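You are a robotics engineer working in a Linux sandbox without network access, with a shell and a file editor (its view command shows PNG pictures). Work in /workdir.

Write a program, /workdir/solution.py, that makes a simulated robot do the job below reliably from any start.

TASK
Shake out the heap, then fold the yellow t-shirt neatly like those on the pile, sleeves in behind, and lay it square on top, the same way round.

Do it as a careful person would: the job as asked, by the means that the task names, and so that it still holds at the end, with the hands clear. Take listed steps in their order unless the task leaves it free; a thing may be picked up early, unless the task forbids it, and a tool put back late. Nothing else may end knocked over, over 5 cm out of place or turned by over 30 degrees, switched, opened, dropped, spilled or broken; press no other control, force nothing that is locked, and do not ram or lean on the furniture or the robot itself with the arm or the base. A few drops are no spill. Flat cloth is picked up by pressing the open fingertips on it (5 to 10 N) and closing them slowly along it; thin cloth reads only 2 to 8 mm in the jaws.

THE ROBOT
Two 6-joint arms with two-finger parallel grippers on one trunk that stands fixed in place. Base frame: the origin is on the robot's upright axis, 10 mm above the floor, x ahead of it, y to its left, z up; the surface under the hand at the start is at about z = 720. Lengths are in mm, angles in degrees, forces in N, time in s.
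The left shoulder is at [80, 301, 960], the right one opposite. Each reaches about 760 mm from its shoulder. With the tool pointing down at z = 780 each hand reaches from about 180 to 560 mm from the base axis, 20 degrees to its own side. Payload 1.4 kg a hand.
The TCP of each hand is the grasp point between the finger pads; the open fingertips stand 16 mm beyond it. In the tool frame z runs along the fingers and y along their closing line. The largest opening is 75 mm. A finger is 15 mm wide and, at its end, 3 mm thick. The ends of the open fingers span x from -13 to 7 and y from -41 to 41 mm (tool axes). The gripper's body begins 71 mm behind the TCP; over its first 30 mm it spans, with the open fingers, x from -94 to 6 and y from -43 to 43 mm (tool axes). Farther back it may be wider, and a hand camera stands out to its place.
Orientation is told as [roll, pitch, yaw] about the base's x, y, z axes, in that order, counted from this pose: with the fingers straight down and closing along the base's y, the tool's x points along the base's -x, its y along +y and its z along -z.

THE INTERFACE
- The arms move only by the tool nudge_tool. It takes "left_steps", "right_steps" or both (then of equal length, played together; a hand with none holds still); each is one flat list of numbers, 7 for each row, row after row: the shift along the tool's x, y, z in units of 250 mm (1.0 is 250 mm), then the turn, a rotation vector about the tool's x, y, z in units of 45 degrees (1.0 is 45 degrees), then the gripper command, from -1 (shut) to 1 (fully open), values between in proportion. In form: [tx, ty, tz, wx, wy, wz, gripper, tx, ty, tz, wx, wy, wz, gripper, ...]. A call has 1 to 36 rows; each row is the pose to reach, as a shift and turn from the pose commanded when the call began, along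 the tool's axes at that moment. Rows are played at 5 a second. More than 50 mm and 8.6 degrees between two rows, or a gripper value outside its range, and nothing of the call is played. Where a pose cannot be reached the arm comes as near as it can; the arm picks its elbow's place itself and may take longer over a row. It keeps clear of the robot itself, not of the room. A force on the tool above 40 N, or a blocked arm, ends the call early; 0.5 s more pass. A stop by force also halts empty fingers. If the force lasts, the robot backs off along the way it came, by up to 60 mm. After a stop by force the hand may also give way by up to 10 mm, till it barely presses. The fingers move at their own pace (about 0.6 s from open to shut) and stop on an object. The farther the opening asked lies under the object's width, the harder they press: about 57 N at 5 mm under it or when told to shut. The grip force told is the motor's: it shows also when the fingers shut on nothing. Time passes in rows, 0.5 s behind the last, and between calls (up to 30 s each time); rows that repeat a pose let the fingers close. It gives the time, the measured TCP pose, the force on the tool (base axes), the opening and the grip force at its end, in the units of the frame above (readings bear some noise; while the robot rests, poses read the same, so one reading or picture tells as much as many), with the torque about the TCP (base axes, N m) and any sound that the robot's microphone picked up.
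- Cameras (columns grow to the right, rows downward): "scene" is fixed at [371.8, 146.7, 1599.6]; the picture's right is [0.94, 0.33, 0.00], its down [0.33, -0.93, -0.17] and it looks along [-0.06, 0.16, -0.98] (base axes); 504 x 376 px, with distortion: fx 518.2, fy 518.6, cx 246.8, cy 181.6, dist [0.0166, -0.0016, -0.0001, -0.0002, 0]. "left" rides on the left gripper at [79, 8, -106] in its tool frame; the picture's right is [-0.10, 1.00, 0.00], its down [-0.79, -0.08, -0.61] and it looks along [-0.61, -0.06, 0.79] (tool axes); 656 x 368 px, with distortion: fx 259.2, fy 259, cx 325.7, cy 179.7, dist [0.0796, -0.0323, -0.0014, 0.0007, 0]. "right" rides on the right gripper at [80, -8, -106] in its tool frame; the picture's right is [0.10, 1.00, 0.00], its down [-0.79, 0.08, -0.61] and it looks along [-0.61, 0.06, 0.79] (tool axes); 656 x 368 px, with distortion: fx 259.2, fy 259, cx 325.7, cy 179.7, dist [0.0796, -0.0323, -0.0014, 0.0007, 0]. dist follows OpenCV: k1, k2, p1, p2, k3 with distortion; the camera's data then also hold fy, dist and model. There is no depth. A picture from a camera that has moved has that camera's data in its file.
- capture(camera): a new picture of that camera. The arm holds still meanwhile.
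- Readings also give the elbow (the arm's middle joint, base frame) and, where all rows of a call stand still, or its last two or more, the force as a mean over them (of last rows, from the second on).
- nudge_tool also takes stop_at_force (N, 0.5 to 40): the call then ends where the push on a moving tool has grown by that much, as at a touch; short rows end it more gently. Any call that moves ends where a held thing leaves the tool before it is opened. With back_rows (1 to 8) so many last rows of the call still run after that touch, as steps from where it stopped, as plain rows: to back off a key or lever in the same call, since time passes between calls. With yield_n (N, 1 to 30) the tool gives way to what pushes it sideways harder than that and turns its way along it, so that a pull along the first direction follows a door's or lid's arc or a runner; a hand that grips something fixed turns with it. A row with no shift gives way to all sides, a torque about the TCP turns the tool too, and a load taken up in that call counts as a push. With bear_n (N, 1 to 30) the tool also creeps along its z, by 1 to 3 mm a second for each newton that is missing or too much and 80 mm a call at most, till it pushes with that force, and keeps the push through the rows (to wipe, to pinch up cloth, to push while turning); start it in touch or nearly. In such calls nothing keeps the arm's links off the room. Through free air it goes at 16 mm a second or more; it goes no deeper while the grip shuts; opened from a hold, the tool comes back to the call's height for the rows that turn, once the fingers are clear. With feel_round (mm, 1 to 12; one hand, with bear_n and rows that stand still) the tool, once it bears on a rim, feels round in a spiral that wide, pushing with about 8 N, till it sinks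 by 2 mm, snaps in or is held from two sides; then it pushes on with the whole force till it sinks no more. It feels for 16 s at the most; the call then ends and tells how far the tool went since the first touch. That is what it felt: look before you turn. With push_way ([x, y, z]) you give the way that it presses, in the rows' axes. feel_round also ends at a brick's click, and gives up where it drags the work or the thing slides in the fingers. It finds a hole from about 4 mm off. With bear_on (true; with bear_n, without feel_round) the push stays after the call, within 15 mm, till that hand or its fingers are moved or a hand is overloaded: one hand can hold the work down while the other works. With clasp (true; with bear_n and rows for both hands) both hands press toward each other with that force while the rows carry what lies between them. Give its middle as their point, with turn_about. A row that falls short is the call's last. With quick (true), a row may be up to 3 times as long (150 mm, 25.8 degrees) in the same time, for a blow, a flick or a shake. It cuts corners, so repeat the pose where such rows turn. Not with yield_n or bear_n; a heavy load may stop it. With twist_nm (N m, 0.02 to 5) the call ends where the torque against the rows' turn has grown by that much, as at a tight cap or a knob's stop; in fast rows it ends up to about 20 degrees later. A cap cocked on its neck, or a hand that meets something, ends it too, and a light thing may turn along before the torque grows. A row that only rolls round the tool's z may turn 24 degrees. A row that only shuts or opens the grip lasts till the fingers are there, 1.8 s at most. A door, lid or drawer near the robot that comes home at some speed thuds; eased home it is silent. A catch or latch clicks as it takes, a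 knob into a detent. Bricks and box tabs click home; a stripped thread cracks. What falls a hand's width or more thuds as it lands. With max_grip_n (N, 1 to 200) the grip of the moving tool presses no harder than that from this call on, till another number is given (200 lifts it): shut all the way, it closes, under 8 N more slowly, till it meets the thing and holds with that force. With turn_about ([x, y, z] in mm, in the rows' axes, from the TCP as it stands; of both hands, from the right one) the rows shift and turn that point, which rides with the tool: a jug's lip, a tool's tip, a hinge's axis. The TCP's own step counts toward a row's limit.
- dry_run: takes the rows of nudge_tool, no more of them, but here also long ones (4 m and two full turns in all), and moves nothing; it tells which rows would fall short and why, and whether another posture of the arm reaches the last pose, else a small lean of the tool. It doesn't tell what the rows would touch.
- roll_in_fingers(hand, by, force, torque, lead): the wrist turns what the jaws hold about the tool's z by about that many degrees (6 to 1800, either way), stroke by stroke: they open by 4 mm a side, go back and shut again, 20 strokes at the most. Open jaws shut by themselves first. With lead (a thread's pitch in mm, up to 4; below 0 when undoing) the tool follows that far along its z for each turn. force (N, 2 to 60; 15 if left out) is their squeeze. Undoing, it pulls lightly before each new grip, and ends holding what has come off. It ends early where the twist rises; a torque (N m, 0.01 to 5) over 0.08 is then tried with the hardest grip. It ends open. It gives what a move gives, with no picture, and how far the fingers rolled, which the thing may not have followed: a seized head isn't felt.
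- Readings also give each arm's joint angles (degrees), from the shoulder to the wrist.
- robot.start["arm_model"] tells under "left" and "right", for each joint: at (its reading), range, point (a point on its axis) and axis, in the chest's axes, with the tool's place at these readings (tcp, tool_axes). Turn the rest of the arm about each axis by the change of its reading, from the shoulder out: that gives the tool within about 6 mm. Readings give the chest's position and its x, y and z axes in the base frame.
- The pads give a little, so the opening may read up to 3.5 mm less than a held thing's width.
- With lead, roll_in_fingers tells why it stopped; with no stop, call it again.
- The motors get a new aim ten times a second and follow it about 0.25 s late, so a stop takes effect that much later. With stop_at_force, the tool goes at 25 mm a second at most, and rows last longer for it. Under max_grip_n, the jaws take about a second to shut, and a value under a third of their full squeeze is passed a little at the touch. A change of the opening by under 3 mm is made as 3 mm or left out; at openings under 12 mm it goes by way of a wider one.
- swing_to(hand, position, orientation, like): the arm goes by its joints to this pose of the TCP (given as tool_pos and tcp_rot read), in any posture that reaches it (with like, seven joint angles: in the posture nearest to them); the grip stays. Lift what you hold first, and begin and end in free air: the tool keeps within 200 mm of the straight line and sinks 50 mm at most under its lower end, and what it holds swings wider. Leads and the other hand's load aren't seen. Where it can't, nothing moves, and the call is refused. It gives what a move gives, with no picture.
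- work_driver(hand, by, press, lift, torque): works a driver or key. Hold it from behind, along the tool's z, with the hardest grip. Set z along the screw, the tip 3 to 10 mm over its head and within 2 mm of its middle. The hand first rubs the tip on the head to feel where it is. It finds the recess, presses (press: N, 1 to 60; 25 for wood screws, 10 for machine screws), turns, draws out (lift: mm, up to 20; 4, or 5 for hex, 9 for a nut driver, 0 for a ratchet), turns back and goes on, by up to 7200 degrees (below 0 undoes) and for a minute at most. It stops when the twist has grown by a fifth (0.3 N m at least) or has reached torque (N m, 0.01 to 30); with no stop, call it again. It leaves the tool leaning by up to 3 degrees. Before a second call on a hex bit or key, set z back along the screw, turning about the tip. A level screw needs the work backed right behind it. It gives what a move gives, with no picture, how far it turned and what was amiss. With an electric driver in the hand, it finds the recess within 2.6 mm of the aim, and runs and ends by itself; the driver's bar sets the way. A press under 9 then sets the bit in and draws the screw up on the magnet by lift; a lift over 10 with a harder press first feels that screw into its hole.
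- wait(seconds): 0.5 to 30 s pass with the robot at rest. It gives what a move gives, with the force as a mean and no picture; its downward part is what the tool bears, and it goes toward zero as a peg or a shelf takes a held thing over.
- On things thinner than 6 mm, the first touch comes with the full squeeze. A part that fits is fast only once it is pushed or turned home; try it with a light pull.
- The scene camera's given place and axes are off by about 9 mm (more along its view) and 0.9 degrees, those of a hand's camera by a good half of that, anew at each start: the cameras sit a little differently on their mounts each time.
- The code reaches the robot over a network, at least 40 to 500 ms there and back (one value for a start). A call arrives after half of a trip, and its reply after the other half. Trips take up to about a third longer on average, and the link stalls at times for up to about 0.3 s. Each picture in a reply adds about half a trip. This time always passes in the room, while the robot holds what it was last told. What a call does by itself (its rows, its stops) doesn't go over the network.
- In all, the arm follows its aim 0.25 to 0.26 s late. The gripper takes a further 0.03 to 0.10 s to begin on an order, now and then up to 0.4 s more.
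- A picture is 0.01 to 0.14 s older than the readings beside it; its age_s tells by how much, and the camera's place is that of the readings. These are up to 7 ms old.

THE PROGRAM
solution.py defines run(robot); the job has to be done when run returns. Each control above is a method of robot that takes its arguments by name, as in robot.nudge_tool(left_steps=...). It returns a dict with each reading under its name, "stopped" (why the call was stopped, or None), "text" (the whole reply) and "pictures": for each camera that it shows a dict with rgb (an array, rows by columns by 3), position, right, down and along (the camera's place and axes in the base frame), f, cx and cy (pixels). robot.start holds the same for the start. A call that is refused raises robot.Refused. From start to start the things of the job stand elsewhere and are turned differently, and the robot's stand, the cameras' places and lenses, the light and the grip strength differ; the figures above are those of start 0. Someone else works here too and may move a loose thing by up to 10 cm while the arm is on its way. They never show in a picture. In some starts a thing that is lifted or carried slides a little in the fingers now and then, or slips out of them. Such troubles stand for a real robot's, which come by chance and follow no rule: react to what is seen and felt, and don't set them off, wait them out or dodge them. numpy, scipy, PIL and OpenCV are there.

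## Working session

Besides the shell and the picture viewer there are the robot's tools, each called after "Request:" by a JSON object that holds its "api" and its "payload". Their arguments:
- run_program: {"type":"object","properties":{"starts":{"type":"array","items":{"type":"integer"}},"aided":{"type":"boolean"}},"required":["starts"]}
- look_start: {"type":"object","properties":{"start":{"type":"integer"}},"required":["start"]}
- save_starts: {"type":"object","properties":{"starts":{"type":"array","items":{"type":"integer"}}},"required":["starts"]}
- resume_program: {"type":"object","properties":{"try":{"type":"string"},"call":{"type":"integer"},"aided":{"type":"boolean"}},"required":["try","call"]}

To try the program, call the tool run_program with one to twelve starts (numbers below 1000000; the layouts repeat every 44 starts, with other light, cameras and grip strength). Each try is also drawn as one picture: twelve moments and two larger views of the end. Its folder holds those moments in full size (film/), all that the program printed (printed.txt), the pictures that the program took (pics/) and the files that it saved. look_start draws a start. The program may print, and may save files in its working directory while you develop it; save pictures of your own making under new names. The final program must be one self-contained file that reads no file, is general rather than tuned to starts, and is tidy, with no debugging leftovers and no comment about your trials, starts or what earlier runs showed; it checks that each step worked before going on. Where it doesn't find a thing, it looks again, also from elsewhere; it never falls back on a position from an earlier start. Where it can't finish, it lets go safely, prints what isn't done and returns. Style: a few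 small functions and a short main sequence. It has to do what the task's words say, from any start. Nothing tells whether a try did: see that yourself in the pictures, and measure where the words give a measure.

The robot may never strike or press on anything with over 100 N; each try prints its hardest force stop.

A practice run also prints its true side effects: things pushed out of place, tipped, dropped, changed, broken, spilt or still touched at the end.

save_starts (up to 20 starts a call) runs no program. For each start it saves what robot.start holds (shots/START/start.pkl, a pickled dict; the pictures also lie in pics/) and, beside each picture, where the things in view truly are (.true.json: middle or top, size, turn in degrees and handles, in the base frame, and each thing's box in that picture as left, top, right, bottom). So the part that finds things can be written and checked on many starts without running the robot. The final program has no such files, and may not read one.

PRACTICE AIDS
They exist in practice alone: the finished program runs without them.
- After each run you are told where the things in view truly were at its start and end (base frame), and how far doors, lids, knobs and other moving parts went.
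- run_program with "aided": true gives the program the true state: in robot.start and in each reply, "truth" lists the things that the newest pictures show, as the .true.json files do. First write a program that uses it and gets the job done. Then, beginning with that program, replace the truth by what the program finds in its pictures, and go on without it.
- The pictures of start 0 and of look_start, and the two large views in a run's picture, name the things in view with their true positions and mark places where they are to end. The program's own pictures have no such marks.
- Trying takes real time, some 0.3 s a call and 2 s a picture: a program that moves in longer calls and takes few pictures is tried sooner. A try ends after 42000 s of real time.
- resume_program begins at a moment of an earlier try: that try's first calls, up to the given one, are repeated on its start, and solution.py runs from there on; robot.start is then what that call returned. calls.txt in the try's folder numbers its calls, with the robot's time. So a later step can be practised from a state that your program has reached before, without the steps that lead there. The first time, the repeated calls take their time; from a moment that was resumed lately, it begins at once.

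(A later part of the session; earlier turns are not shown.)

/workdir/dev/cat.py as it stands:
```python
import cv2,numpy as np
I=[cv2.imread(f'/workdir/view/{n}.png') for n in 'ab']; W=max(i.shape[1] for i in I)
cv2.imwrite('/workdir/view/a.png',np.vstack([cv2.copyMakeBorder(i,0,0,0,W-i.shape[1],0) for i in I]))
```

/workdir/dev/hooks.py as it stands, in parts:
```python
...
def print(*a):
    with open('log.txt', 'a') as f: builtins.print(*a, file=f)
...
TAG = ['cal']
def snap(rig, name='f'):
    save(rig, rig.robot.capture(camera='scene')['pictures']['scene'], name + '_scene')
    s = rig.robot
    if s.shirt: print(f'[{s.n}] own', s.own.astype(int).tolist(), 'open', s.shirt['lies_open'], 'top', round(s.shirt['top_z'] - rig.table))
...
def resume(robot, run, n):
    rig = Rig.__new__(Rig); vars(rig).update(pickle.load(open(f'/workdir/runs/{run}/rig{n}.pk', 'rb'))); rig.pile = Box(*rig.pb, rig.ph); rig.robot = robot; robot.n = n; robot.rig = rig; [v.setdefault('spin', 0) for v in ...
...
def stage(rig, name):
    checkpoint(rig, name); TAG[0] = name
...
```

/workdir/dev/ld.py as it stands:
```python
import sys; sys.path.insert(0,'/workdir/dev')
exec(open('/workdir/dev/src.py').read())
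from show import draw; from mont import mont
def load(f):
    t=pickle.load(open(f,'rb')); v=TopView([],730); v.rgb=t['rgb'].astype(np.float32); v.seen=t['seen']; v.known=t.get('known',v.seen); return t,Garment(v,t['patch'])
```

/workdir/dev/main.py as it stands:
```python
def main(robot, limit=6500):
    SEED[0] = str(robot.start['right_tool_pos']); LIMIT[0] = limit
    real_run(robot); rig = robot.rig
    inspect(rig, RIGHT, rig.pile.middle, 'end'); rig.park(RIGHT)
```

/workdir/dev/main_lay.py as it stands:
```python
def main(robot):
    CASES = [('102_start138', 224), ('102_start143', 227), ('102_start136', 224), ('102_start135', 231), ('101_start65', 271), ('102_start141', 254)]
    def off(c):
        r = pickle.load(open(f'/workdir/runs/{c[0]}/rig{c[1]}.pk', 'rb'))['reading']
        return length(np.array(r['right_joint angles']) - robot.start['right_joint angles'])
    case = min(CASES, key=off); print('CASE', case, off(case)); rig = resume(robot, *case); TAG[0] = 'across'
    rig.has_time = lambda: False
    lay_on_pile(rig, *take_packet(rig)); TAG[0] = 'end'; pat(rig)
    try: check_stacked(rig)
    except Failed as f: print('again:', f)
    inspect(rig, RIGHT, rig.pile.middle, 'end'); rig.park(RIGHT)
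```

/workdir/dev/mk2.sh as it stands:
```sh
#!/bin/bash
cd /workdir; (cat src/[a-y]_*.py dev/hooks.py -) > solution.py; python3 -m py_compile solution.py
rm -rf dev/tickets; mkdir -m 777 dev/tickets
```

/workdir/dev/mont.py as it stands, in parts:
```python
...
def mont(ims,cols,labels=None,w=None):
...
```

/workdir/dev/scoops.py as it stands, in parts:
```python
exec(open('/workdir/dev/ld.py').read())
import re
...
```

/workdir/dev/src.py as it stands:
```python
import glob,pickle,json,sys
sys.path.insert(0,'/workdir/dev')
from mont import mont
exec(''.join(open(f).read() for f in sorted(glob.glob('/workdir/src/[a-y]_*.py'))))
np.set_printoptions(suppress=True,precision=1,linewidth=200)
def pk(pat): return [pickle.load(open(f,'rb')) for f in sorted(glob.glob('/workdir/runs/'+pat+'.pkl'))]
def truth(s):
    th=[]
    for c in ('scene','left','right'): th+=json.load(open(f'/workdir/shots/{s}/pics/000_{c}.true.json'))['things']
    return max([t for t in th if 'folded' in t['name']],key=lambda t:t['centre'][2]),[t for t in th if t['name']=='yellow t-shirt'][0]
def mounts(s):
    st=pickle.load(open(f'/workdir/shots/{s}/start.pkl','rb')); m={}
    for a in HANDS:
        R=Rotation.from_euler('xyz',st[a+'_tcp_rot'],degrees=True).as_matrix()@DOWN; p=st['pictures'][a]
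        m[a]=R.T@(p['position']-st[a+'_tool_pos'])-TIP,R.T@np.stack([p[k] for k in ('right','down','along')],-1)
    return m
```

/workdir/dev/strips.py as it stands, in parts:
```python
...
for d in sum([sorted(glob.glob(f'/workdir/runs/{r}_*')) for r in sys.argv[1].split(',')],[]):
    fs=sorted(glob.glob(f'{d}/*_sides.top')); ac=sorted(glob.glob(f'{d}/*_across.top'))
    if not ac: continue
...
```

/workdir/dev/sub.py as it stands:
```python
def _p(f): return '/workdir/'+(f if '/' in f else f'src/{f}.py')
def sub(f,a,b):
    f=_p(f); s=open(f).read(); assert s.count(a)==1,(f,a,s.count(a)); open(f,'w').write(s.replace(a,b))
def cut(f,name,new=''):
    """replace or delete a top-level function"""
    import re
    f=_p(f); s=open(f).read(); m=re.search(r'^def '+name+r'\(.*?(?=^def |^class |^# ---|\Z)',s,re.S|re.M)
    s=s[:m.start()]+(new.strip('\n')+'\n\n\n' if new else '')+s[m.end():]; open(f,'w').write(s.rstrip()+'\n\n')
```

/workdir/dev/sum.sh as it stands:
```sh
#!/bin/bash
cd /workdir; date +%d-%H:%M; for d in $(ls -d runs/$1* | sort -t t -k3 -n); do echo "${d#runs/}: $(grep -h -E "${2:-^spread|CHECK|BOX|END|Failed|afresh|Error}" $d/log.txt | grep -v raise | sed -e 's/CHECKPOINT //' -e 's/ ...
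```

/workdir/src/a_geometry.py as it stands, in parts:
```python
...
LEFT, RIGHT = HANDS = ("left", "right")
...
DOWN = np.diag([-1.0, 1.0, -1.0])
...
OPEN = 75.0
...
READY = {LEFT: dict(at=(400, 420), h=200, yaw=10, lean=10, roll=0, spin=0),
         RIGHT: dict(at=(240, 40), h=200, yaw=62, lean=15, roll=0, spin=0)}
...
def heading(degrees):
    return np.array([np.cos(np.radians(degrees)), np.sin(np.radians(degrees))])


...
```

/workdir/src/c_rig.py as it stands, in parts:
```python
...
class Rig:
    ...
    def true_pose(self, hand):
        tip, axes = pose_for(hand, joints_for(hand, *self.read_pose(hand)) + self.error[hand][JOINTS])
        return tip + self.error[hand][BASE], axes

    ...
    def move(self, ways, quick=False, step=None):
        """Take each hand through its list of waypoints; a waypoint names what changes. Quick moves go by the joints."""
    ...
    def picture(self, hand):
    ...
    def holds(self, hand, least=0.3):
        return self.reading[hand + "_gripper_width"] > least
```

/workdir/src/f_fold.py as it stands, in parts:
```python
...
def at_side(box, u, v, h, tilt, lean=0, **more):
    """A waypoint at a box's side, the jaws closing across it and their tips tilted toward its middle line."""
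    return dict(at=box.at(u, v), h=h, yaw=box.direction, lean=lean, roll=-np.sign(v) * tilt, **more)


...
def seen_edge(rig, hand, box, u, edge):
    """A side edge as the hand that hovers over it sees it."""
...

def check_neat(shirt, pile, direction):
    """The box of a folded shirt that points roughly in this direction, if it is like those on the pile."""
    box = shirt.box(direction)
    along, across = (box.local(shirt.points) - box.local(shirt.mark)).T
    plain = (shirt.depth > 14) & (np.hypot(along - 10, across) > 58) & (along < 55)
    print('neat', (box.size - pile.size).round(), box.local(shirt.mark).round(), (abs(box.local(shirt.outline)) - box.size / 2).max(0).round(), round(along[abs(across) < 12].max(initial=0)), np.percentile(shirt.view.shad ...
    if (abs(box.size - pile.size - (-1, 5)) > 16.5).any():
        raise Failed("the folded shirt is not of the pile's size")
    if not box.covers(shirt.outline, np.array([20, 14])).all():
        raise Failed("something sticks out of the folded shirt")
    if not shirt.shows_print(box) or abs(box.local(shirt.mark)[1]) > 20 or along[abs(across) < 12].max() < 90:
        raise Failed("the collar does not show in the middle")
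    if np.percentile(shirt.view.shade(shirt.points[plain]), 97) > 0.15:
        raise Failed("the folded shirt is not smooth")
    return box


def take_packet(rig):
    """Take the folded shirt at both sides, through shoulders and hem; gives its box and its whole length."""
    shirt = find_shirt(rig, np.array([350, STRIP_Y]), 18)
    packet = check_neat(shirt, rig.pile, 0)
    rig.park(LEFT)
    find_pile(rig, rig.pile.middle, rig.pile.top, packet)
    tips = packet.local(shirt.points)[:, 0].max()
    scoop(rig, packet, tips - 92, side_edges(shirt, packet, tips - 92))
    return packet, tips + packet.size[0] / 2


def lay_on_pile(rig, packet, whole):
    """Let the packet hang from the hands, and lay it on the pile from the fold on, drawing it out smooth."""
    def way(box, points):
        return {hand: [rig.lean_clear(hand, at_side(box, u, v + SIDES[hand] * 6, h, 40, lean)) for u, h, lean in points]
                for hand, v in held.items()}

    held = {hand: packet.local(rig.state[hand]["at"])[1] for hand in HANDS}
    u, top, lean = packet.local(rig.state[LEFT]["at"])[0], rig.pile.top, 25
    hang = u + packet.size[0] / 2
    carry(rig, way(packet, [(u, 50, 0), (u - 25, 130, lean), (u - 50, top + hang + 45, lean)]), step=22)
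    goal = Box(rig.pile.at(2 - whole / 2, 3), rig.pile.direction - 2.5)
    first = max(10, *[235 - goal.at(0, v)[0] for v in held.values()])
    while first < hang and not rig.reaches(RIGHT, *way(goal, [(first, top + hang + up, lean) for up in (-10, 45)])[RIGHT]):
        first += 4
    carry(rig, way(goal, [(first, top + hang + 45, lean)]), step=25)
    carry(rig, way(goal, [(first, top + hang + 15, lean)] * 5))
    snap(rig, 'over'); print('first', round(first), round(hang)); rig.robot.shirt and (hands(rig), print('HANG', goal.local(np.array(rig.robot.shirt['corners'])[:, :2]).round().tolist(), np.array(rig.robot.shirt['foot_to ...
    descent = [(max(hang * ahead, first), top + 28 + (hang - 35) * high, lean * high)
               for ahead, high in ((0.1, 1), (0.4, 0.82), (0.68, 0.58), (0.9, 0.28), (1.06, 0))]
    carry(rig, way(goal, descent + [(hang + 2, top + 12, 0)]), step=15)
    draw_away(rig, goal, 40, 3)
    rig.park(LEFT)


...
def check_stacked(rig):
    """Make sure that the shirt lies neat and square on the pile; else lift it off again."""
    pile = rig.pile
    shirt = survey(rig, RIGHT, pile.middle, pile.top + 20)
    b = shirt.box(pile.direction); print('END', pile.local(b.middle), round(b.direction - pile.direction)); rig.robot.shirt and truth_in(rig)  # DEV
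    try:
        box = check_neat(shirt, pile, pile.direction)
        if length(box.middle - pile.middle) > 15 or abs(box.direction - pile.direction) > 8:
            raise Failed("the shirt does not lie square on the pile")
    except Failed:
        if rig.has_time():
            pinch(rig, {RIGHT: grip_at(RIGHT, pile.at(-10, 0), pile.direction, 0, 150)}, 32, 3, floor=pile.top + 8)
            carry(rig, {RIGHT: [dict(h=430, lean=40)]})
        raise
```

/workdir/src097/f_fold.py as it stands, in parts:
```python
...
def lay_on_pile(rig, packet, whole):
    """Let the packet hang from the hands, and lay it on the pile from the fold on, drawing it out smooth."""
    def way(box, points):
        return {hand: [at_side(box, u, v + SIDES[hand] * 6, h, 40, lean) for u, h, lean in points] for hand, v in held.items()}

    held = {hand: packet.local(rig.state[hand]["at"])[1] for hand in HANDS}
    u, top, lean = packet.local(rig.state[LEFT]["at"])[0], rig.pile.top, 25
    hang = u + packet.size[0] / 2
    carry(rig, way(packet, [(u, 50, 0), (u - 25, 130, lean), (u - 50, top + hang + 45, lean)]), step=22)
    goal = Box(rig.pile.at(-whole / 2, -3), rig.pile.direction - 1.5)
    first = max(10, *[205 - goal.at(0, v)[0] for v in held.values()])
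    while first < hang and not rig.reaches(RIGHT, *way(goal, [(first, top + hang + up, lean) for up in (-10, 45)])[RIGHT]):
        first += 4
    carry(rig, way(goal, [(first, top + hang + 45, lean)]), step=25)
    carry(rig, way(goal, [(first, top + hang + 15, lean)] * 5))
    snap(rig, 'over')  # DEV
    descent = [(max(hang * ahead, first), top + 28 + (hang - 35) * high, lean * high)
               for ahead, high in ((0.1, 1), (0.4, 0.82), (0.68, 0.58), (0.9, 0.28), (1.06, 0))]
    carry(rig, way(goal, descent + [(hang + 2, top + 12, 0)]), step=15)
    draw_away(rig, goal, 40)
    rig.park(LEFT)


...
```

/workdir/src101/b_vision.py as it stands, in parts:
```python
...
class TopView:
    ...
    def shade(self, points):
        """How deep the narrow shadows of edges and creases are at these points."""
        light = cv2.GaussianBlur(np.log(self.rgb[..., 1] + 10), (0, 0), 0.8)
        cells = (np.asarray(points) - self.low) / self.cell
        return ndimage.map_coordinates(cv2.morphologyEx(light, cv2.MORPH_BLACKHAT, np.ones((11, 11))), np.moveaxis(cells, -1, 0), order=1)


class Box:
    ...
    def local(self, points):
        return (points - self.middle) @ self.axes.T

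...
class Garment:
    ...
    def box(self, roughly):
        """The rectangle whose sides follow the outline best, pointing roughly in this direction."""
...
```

```bash
cd /workdir
python3 dev/neat.py 103,104 end 6; python3 dev/stereo.py 103,104 end 6 | head -14; python3 - <<'E'
import cv2,glob,numpy as np,sys
sys.path.insert(0,'dev'); from mont import mont
I=[cv2.imread('view/a.png'),cv2.imread('view/b.png')]
H=mont([cv2.imread(f) for f in sorted(glob.glob('runs/10[34]_*/*.hand.png'))],2,['']*4); I.append(H)
h=max(i.shape[0] for i in I); cv2.imwrite('view/a.png',np.hstack([cv2.copyMakeBorder(i,0,h-i.shape[0],0,0,0) for i in I]))
E
```

```text
103/138 end h[14, 20, 24, 74] u[-113, 120] v[-109, 91] 233x200 fill 0.78
104/143 end h[18, 26, 34, 74] u[-118, 110] v[-99, 89] 228x188 fill 0.93Traceback (most recent call last):
  File "/workdir/dev/neat.py", line 7, in <module>
    pb=pickle.load(open(sorted(glob.glob(d+'/rig*.pk'))[-1],'rb'))['pb']; pile=Box(*pb)
                        ~~~~~~~~~~~~~~~~~~~~~~~~~~~~~~~^^^^
IndexError: list index out of range
```

View /workdir/view/a.png

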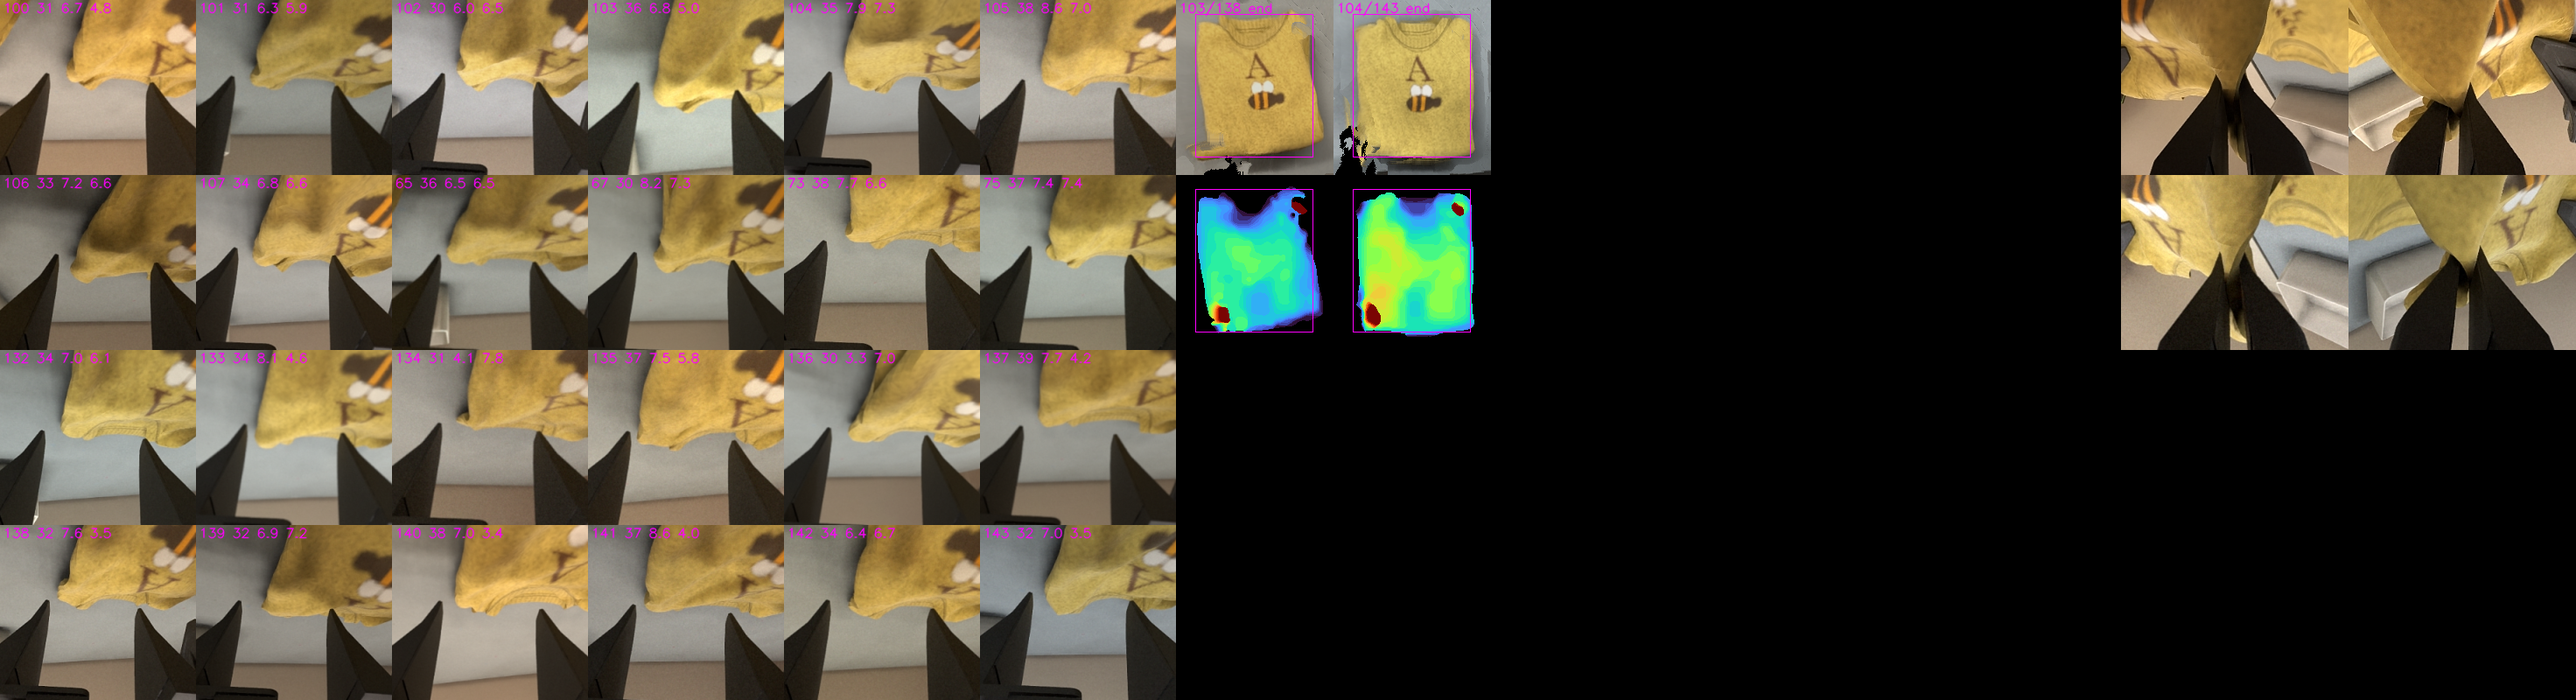

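```bash
cd /workdir && grep -B5 -A4 '^scoop 51' runs/103_start138/log.txt | cut -c1-120; cat > dev/main_scoop.py <<'E'
def scoop(rig, box, u, edges):
    def stance(edge, grip, **more):
        tilt = np.degrees(np.arcsin(min(DROP / max(grip, 1), .52)))
        return at_side(box, u, edge - np.sign(edge) * (bite + grip * (0.15 - heading(tilt)[0] / 2)), tilt=tilt, grip=grip, **more)
    def tell():
        for a in HANDS:
            tip, ax = rig.true_pose(a); g = rig.reading[a + '_gripper_width']
            print('  P', a, 'ypr', Rotation.from_matrix(ax @ DOWN).as_euler('ZYX', degrees=True), *[np.append(box.local(p[:2]) - (u, 0), p[2] - rig.table - 10 * abs(ax[2, 0])) for p in (tip + ax[:, 1] * g / 2, tip - ax[:, 1] * g / 2)], g)
        snap(rig, 'sc'); rig.picture(RIGHT)
    bite = max((edges[LEFT] - edges[RIGHT]) / 2 - 52, 38); print('  P edges', edges, box.direction)
    rig.move({hand: [READY[hand], stance(edge, OPEN, h=130), dict(h=55), {}] for hand, edge in edges.items()}, quick=True)
    edges = {hand: seen_edge(rig, hand, box, u, edge) for hand, edge in edges.items()}
    for bite, least in ((bite, 5.7), (bite + 8, 5.5), (bite + 15, 5.0)):
        rig.move({hand: [stance(edge, OPEN, h=40, rows=3), dict(h=12), dict(h=1, rows=2), dict(press=5, rows=3)] for hand, edge in edges.items()}); tell()
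        rig.move({hand: [stance(edge, grip, h=1, rows=2) for grip in (55, 38)] for hand, edge in edges.items()}); tell()
        rig.move({hand: [*[stance(edge, grip, h=1, rows=2) for grip in (25, 14, 0, 0)], dict(h=12, press=0)] for hand, edge in edges.items()}); tell()
        print('scoop', round(bite), *[rig.reading[hand + "_gripper_width"] for hand in edges])
        edges = {hand: edge for hand, edge in edges.items() if not rig.holds(hand, least)}
        if not edges: return
DROP = 12
def main(robot):
    rig = resume(robot, '102_start138', 224); TAG[0] = 'across'; take_packet(rig)
E
dev/mk2.sh < dev/main_scoop.py
```

```text
edge left 1.9162155041406805
edge right -4.06562980372361
[238 t=345 w=64] L [384 346  14] l-1 e[-1 -3  2] g8.4 R [394 248  13] l13 e[1 0 0] g4.3 
scoop 43 8.4 4.3
[239 t=351 w=136] R [392 255  12] l13 e[ 0 -1 -2] g7.8 
scoop 51 7.8
[240 t=354 w=171] L [332 348 226] l31 e[-3 -2 -3] g8.1 R [343 243 222] l30 e[ 0 -2 -7] g7.6 
[241 t=359 w=223] L [293   5 228] l31 e[-2  1 -2] g7.8 R [279 -98 230] l31 e[0 2 0] g7.6 
[242 t=360 w=243] L [293   5 200] l31 e[-2  1  1] g7.8 R [ 278 -100  201] l31 e[-1  1  1] g7.6 
[243] own [[310, -39, 913], [298, -50, 916], [274, -5, 914], [250, -37, 890], [353, -57, 916]] open 0.19 top 245
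```

Request:
{"api": "resume_program", "payload": {"try": "102_start138", "call": 224, "aided": true}}

```text
start 138: the program ran to its end; ended at 347 s after 22 calls; force stops 0; side effects: gift tee is still touched; picture: runs/105_start138/film.png
truly, at the start (base frame, mm): yellow t-shirt middle [460.0, 333.0, 761.0], its own corners (two of the hem, then the upper outer ends) [[453.0, 412.0, 730.0], [464.0, 340.0, 730.0], [363.0, 282.0, 730.0], [535.0, 390.0, 730.0]], the middle of its top edge [439.0, 249.0, 734.0], 20% lying open; folded yellow t-shirt middle [385.0, -64.0, 760.0], turned -95.0 degrees; folded yellow t-shirt middle [395.0, -67.0, 739.0], turned -97.0 degrees
truly, at the end (base frame, mm): yellow t-shirt middle [339.0, 301.0, 744.0], its own corners (two of the hem, then the upper outer ends) [[394.0, 312.0, 737.0], [394.0, 306.0, 742.0], [361.0, 342.0, 740.0], [331.0, 307.0, 743.0]], the middle of its top edge [453.0, 304.0, 730.0], 24% lying open; folded yellow t-shirt middle [395.0, -67.0, 739.0], turned -97.0 degrees; folded yellow t-shirt middle [385.0, -64.0, 760.0], turned -95.0 degrees; laundry basket middle [725.0, 10.0, 771.0], turned -83.0 degrees
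```

```bash
cd /workdir; grep -E '^  P|^scoop|own|Error' runs/105_start138/log.txt | cut -c1-150 | head -40; cat > dev/sc.py <<'E'
import cv2,glob,numpy as np,sys,json
sys.path.insert(0,'dev'); from mont import mont
A=[];B=[]
for f in sorted(glob.glob(f'runs/{sys.argv[1]}_*/*sc_scene.png')):
    j=json.load(open(f[:-3]+'json')); p=np.array([360,280,j['zt']+10])-j['position']
    u=j['f']*(p@j['right'])/(p@j['along'])+j['cx']; v=j['f']*(p@j['down'])/(p@j['along'])+j['cy']
    A.append(cv2.resize(cv2.getRectSubPix(cv2.imread(f),(190,190),(u,v)),(240,240),interpolation=cv2.INTER_CUBIC))
    d,n=f.rsplit('/',1); B.append(cv2.resize(cv2.imread(f'{d}/{int(n[:3])+1}_across_right.png')[0:280,190:470],(240,240),interpolation=cv2.INTER_AREA))
cv2.imwrite('view/a.png',mont(A+B,len(A),['']*2*len(A)))
E
python3 dev/sc.py 105
```

```text
  P edges {'left': np.float64(96.21996493435068), 'right': np.float64(-93.6166153492411)} 4.794970954743413
  P left ypr [ 5.  -0.1 -9.6] [  0.5 115.9   1.8] [ 0.8 41.9 14.3] 75.1
  P right ypr [ 14.2 -29.9   8.8] [-11.  -36.4   7.5] [   6.7 -108.4   -2.5] 74.8
[239] own [[392, 309, 738], [394, 296, 740], [363, 344, 737], [329, 308, 743], [455, 298, 730]] open 0.28 top 49
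  P left ypr [  5.1   0.2 -19. ] [-0.4 81.9  3. ] [-0.2 47.6 14.8] 36.2
  P right ypr [  5.7 -25.   17.4] [ -5.2 -42.5   9.9] [  0.2 -79.   -0.5] 38.3
[242] own [[393, 310, 738], [394, 297, 740], [363, 344, 738], [330, 307, 743], [454, 300, 730]] open 0.27 top 49
  P left ypr [  5.4   1.  -32.6] [-2.6 55.3 12.3] [-2.4 48.5 16.6] 8.1
  P right ypr [ -1.4 -10.7  31.8] [  1.  -44.6  11.2] [  1.1 -49.9   8. ] 6.2
[245] own [[394, 312, 737], [394, 306, 742], [361, 342, 740], [331, 307, 743], [453, 304, 730]] open 0.24 top 52
scoop 43 8.1 6.2
```

View /workdir/view/a.png

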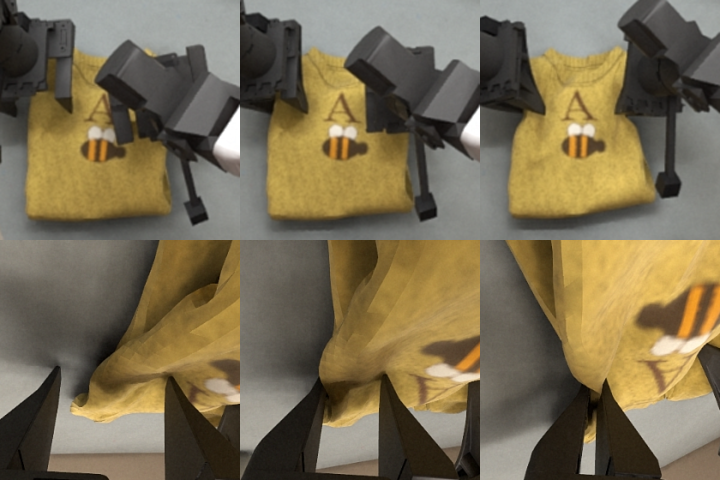

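```bash
cd /workdir && python3 - <<'E'
exec(open('dev/sub.py').read())
sub('f_fold','''        return at_side(box, u, edge - np.sign(edge)''','''        ahead = grip / 7 * (edge < 0)  # the right hand starts at full stretch, its inner finger trailing
        return at_side(box, u + ahead, edge - np.sign(edge)''')
sub('f_fold','rig.pile.direction - 2.5','rig.pile.direction - 1')
sub('f_fold',''', np.array(rig.robot.shirt['foot_top_z']) - rig.table if 'foot_top_z' in rig.robot.shirt else rig.robot.shirt,''',',')
sub('dev/main_lay.py',"TAG[0] = 'end'; pat","stage(rig, 'end'); pat")
E
dev/mk2.sh < dev/main_lay.py
```

```text
(no output)
```

Request:
{"api": "resume_program", "payload": {"try": "102_start138", "call": 224, "aided": true}}

```text
start 138: the program ran to its end; ended at 365 s after 24 calls; force stops 0; side effects: none; picture: runs/106_start138/film.png
truly, at the start (base frame, mm): yellow t-shirt middle [460.0, 333.0, 761.0], its own corners (two of the hem, then the upper outer ends) [[453.0, 412.0, 730.0], [464.0, 340.0, 730.0], [363.0, 282.0, 730.0], [535.0, 390.0, 730.0]], the middle of its top edge [439.0, 249.0, 734.0], 20% lying open; folded yellow t-shirt middle [385.0, -64.0, 760.0], turned -95.0 degrees; folded yellow t-shirt middle [395.0, -67.0, 739.0], turned -97.0 degrees
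truly, at the end (base frame, mm): yellow t-shirt middle [366.0, -54.0, 788.0], its own corners (two of the hem, then the upper outer ends) [[426.0, -48.0, 781.0], [415.0, -70.0, 779.0], [402.0, -20.0, 796.0], [364.0, -42.0, 785.0]], the middle of its top edge [475.0, -76.0, 772.0], 26% lying open; folded yellow t-shirt middle [385.0, -64.0, 760.0], turned -95.0 degrees; folded yellow t-shirt middle [395.0, -67.0, 739.0], turned -97.0 degrees; laundry basket middle [725.0, 10.0, 771.0], turned -83.0 degrees
CRASH
```

Request:
{"api": "resume_program", "payload": {"try": "102_start143", "call": 227, "aided": true}}

```text
start 143: the program ran to its end; ended at 386 s after 24 calls; force stops 0; side effects: none; picture: runs/107_start143/film.png
truly, at the start (base frame, mm): yellow t-shirt middle [403.0, 302.0, 765.0], its own corners (two of the hem, then the upper outer ends) [[399.0, 381.0, 735.0], [408.0, 309.0, 735.0], [305.0, 252.0, 735.0], [480.0, 357.0, 735.0]], the middle of its top edge [381.0, 218.0, 739.0], 20% lying open; folded yellow t-shirt middle [312.0, -91.0, 765.0], turned -94.0 degrees; folded yellow t-shirt middle [322.0, -92.0, 744.0], turned -97.0 degrees; laundry basket middle [651.0, 4.0, 776.0], turned -94.0 degrees
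truly, at the end (base frame, mm): yellow t-shirt middle [298.0, -88.0, 792.0], its own corners (two of the hem, then the upper outer ends) [[367.0, -67.0, 786.0], [342.0, -90.0, 785.0], [353.0, -53.0, 797.0], [286.0, -72.0, 782.0]], the middle of its top edge [401.0, -104.0, 777.0], 26% lying open; folded yellow t-shirt middle [312.0, -90.0, 765.0], turned -94.0 degrees; folded yellow t-shirt middle [322.0, -91.0, 744.0], turned -97.0 degrees; laundry basket middle [661.0, -1.0, 776.0], turned -95.0 degrees
CRASH
```

```bash
cd /workdir && for r in 106 107; do W=200 dev/sum.sh $r '^neat|^END|again:|Error|^scoop|^first|HANG|TRUE|reach' | head; done; python3 dev/neat.py 106,107 end 6; python3 dev/stereo.py 106,107 end 6 | head -14; python3 dev/cat.py
```

```text
05-10:07
106_start138: neat [4. 6.] [-14. -0.] [13. 6.] 121 0.06;scoop 43 7.3 6.2;first 10 138;HANG [[-60.0, -89.0], [81.0, -42.0], [56.0, 90.0], [-77.0, 86.0]] [[29, 29, 181], [26, 5, 180], [-10, 52, 194], [-28, 21, 159], [70, 4, 205]];AttributeError: Can't get local object 'main.<locals>.<lambda>';
05-10:07
107_start143: neat [-3. 4.] [-12. -6.] [14. 6.] 116 0.06;scoop 43 7.4 7.0;first 42 133;HANG [[-46.0, -95.0], [108.0, -78.0], [102.0, 78.0], [-54.0, 81.0]] [[80, 28, 182], [62, 0, 171], [62, 40, 188], [17, 10, 139], [113, -6, 184]];AttributeError: Can't get local object 'main.<locals>.<lambda>';Traceback (most recent call last):
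  File "/workdir/dev/neat.py", line 20, in <module>
    cv2.imwrite('/workdir/view/a.png',mont(ims,int(sys.argv[3]),lab))
                                      ~~~~^^^^^^^^^^^^^^^^^^^^^^^^^^
  File "/workdir/dev/mont.py", line 11, in mont
    H=max(i.shape[0] for i in out);W=max(i.shape[1] for i in out)
ValueError: max() iterable argument is empty
Traceback (most recent call last):
  File "/workdir/dev/stereo.py", line 37, in <module>
    cv2.imwrite('/workdir/view/b.png',mont([r[0] for r in R],int(sys.argv[3]) if len(sys.argv)>3 else 8,[r[1] for r in R]))
                                      ~~~~^^^^^^^^^^^^^^^^^^^^^^^^^^^^^^^^^^^^^^^^^^^^^^^^^^^^^^^^^^^^^^^^^^^^^^^^^^^^^^^^
  File "/workdir/dev/mont.py", line 11, in mont
    H=max(i.shape[0] for i in out);W=max(i.shape[1] for i in out)
ValueError: max() iterable argument is empty
```

View /workdir/view/a.png

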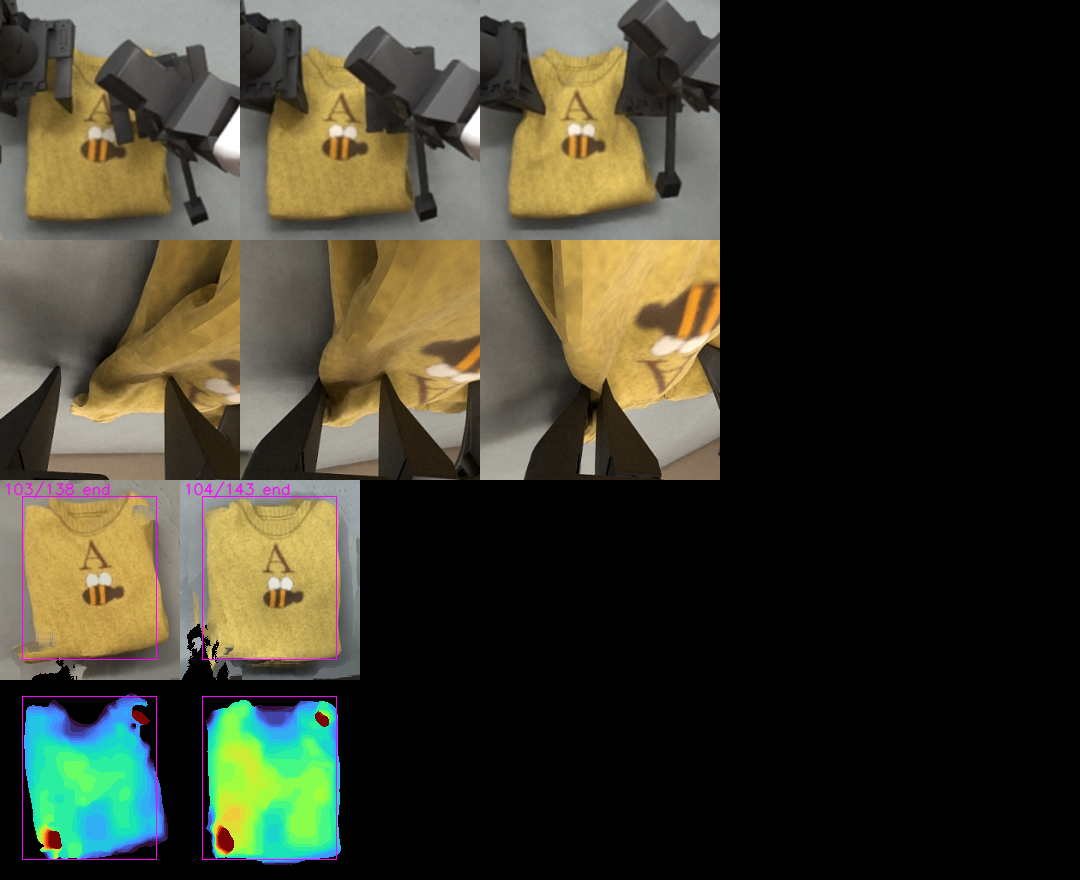

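```bash
cd /workdir && python3 - <<'E' 2>&1 | head -60
exec(open('dev/ld.py').read())
def sh(g,d):
    box=g.box(d); along,across=(box.local(g.points)-box.local(g.mark)).T
    plain=(g.depth>14)&(np.hypot(along-10,across)>58)&(along<55); s=g.view.shade(g.points[plain])
    return np.percentile(s,50),np.percentile(s,97)
o=[]
for d in sorted(glob.glob('runs/09[78]_*')+glob.glob('runs/10[12]_*')):
    fs=sorted(glob.glob(d+'/*_end.top'))
    if not fs: continue
    pb=pickle.load(open(sorted(glob.glob(d+'/rig*.pk'))[-1],'rb'))['pb']
    for f in fs:
        a=[x for x in sorted(glob.glob(d+'/*_across.top')) if x<f]
        e=sh(load(f)[1],pb[1]); t=sh(load(a[-2])[1],0)
        o.append(f"{d[5:].replace('_start','/')} end {e[0]:.3f} {e[1]:.3f} d{e[1]-2*e[0]:.3f} tab {t[1]:.3f} d{t[1]-2*t[0]:.3f}")
for i in range(0,len(o),2): print(' | '.join(o[i:i+2]))
E
```

```text
097/103 end 0.013 0.062 d0.037 tab 0.058 d0.024 | 097/104 end 0.014 0.048 d0.019 tab 0.046 d0.024
097/105 end 0.012 0.068 d0.045 tab 0.063 d0.027 | 097/46 end 0.012 0.050 d0.026 tab 0.051 d0.022
097/52 end 0.010 0.055 d0.035 tab 0.098 d0.061 | 097/53 end 0.010 0.051 d0.031 tab 0.071 d0.046
097/57 end 0.014 0.055 d0.026 tab 0.055 d0.023 | 097/58 end 0.013 0.054 d0.028 tab 0.138 d0.101
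097/91 end 0.011 0.051 d0.028 tab 0.121 d0.098 | 097/93 end 0.017 0.058 d0.024 tab 0.058 d0.027
098/20 end 0.011 0.049 d0.026 tab 0.088 d0.051 | 098/22 end 0.016 0.069 d0.038 tab 0.059 d0.023
098/24 end 0.016 0.064 d0.032 tab 0.050 d0.022 | 098/26 end 0.011 0.050 d0.028 tab 0.057 d0.023
098/27 end 0.014 0.077 d0.049 tab 0.068 d0.038 | 098/28 end 0.014 0.056 d0.029 tab 0.057 d0.023
098/30 end 0.015 0.055 d0.024 tab 0.064 d0.025 | 098/31 end 0.013 0.070 d0.044 tab 0.114 d0.076
101/100 end 0.012 0.066 d0.042 tab 0.050 d0.020 | 101/101 end 0.011 0.053 d0.030 tab 0.052 d0.024
101/102 end 0.013 0.055 d0.029 tab 0.057 d0.027 | 101/103 end 0.017 0.304 d0.271 tab 0.067 d0.034
101/103 end 0.011 0.055 d0.033 tab 0.054 d0.020 | 101/104 end 0.015 0.061 d0.031 tab 0.042 d0.021
101/105 end 0.016 0.068 d0.036 tab 0.050 d0.018 | 101/106 end 0.017 0.068 d0.035 tab 0.063 d0.028
101/107 end 0.016 0.078 d0.047 tab 0.052 d0.019 | 101/65 end 0.010 0.065 d0.045 tab 0.062 d0.028
101/67 end 0.012 0.056 d0.031 tab 0.081 d0.043 | 101/73 end 0.017 0.065 d0.030 tab 0.055 d0.020
101/75 end 0.013 0.050 d0.024 tab 0.060 d0.026 | 102/132 end 0.018 0.057 d0.021 tab 0.073 d0.037
102/133 end 0.012 0.048 d0.024 tab 0.046 d0.019 | 102/134 end 0.010 0.050 d0.029 tab 0.072 d0.033
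102/135 end 0.017 0.128 d0.095 tab 0.057 d0.023 | 102/136 end 0.021 0.264 d0.223 tab 0.061 d0.022
102/137 end 0.009 0.052 d0.033 tab 0.064 d0.024 | 102/138 end 0.018 0.060 d0.025 tab 0.091 d0.053
102/139 end 0.015 0.078 d0.048 tab 0.056 d0.019 | 102/140 end 0.018 0.110 d0.074 tab 0.053 d0.026
102/141 end 0.016 0.065 d0.034 tab 0.055 d0.026 | 102/142 end 0.013 0.061 d0.035 tab 0.056 d0.025
102/143 end 0.019 0.221 d0.184 tab 0.058 d0.024 | 102/143 end 0.016 0.063 d0.031 tab 0.061 d0.023
```

```bash
cd /workdir && grep -n 'check_neat\|> 0.15' src/f_fold.py | cut -c1-120; python3 - <<'E'
exec(open('dev/sub.py').read())
sub('f_fold','def check_neat(shirt, pile, direction):','def check_neat(shirt, pile, direction, creases):')
sub('f_fold','97) > 0.15:','97) > creases:')
sub('f_fold','check_neat(shirt, rig.pile, 0)','check_neat(shirt, rig.pile, 0, creases=0.15)')
sub('f_fold','check_neat(shirt, pile, pile.direction)','check_neat(shirt, pile, pile.direction, creases=0.1)')
sub('dev/main_lay.py','rig.has_time = lambda: False','Rig.has_time = lambda s: False')
E
sed -i 's/limit=6500/limit=4200/' dev/main.py; dev/mk2.sh < dev/main.py; cp -r src src108
```

```text
172:def check_neat(shirt, pile, direction):
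184:    if np.percentile(shirt.view.shade(shirt.points[plain]), 97) > 0.15:
192:    packet = check_neat(shirt, rig.pile, 0)
240:        box = check_neat(shirt, pile, pile.direction)
```

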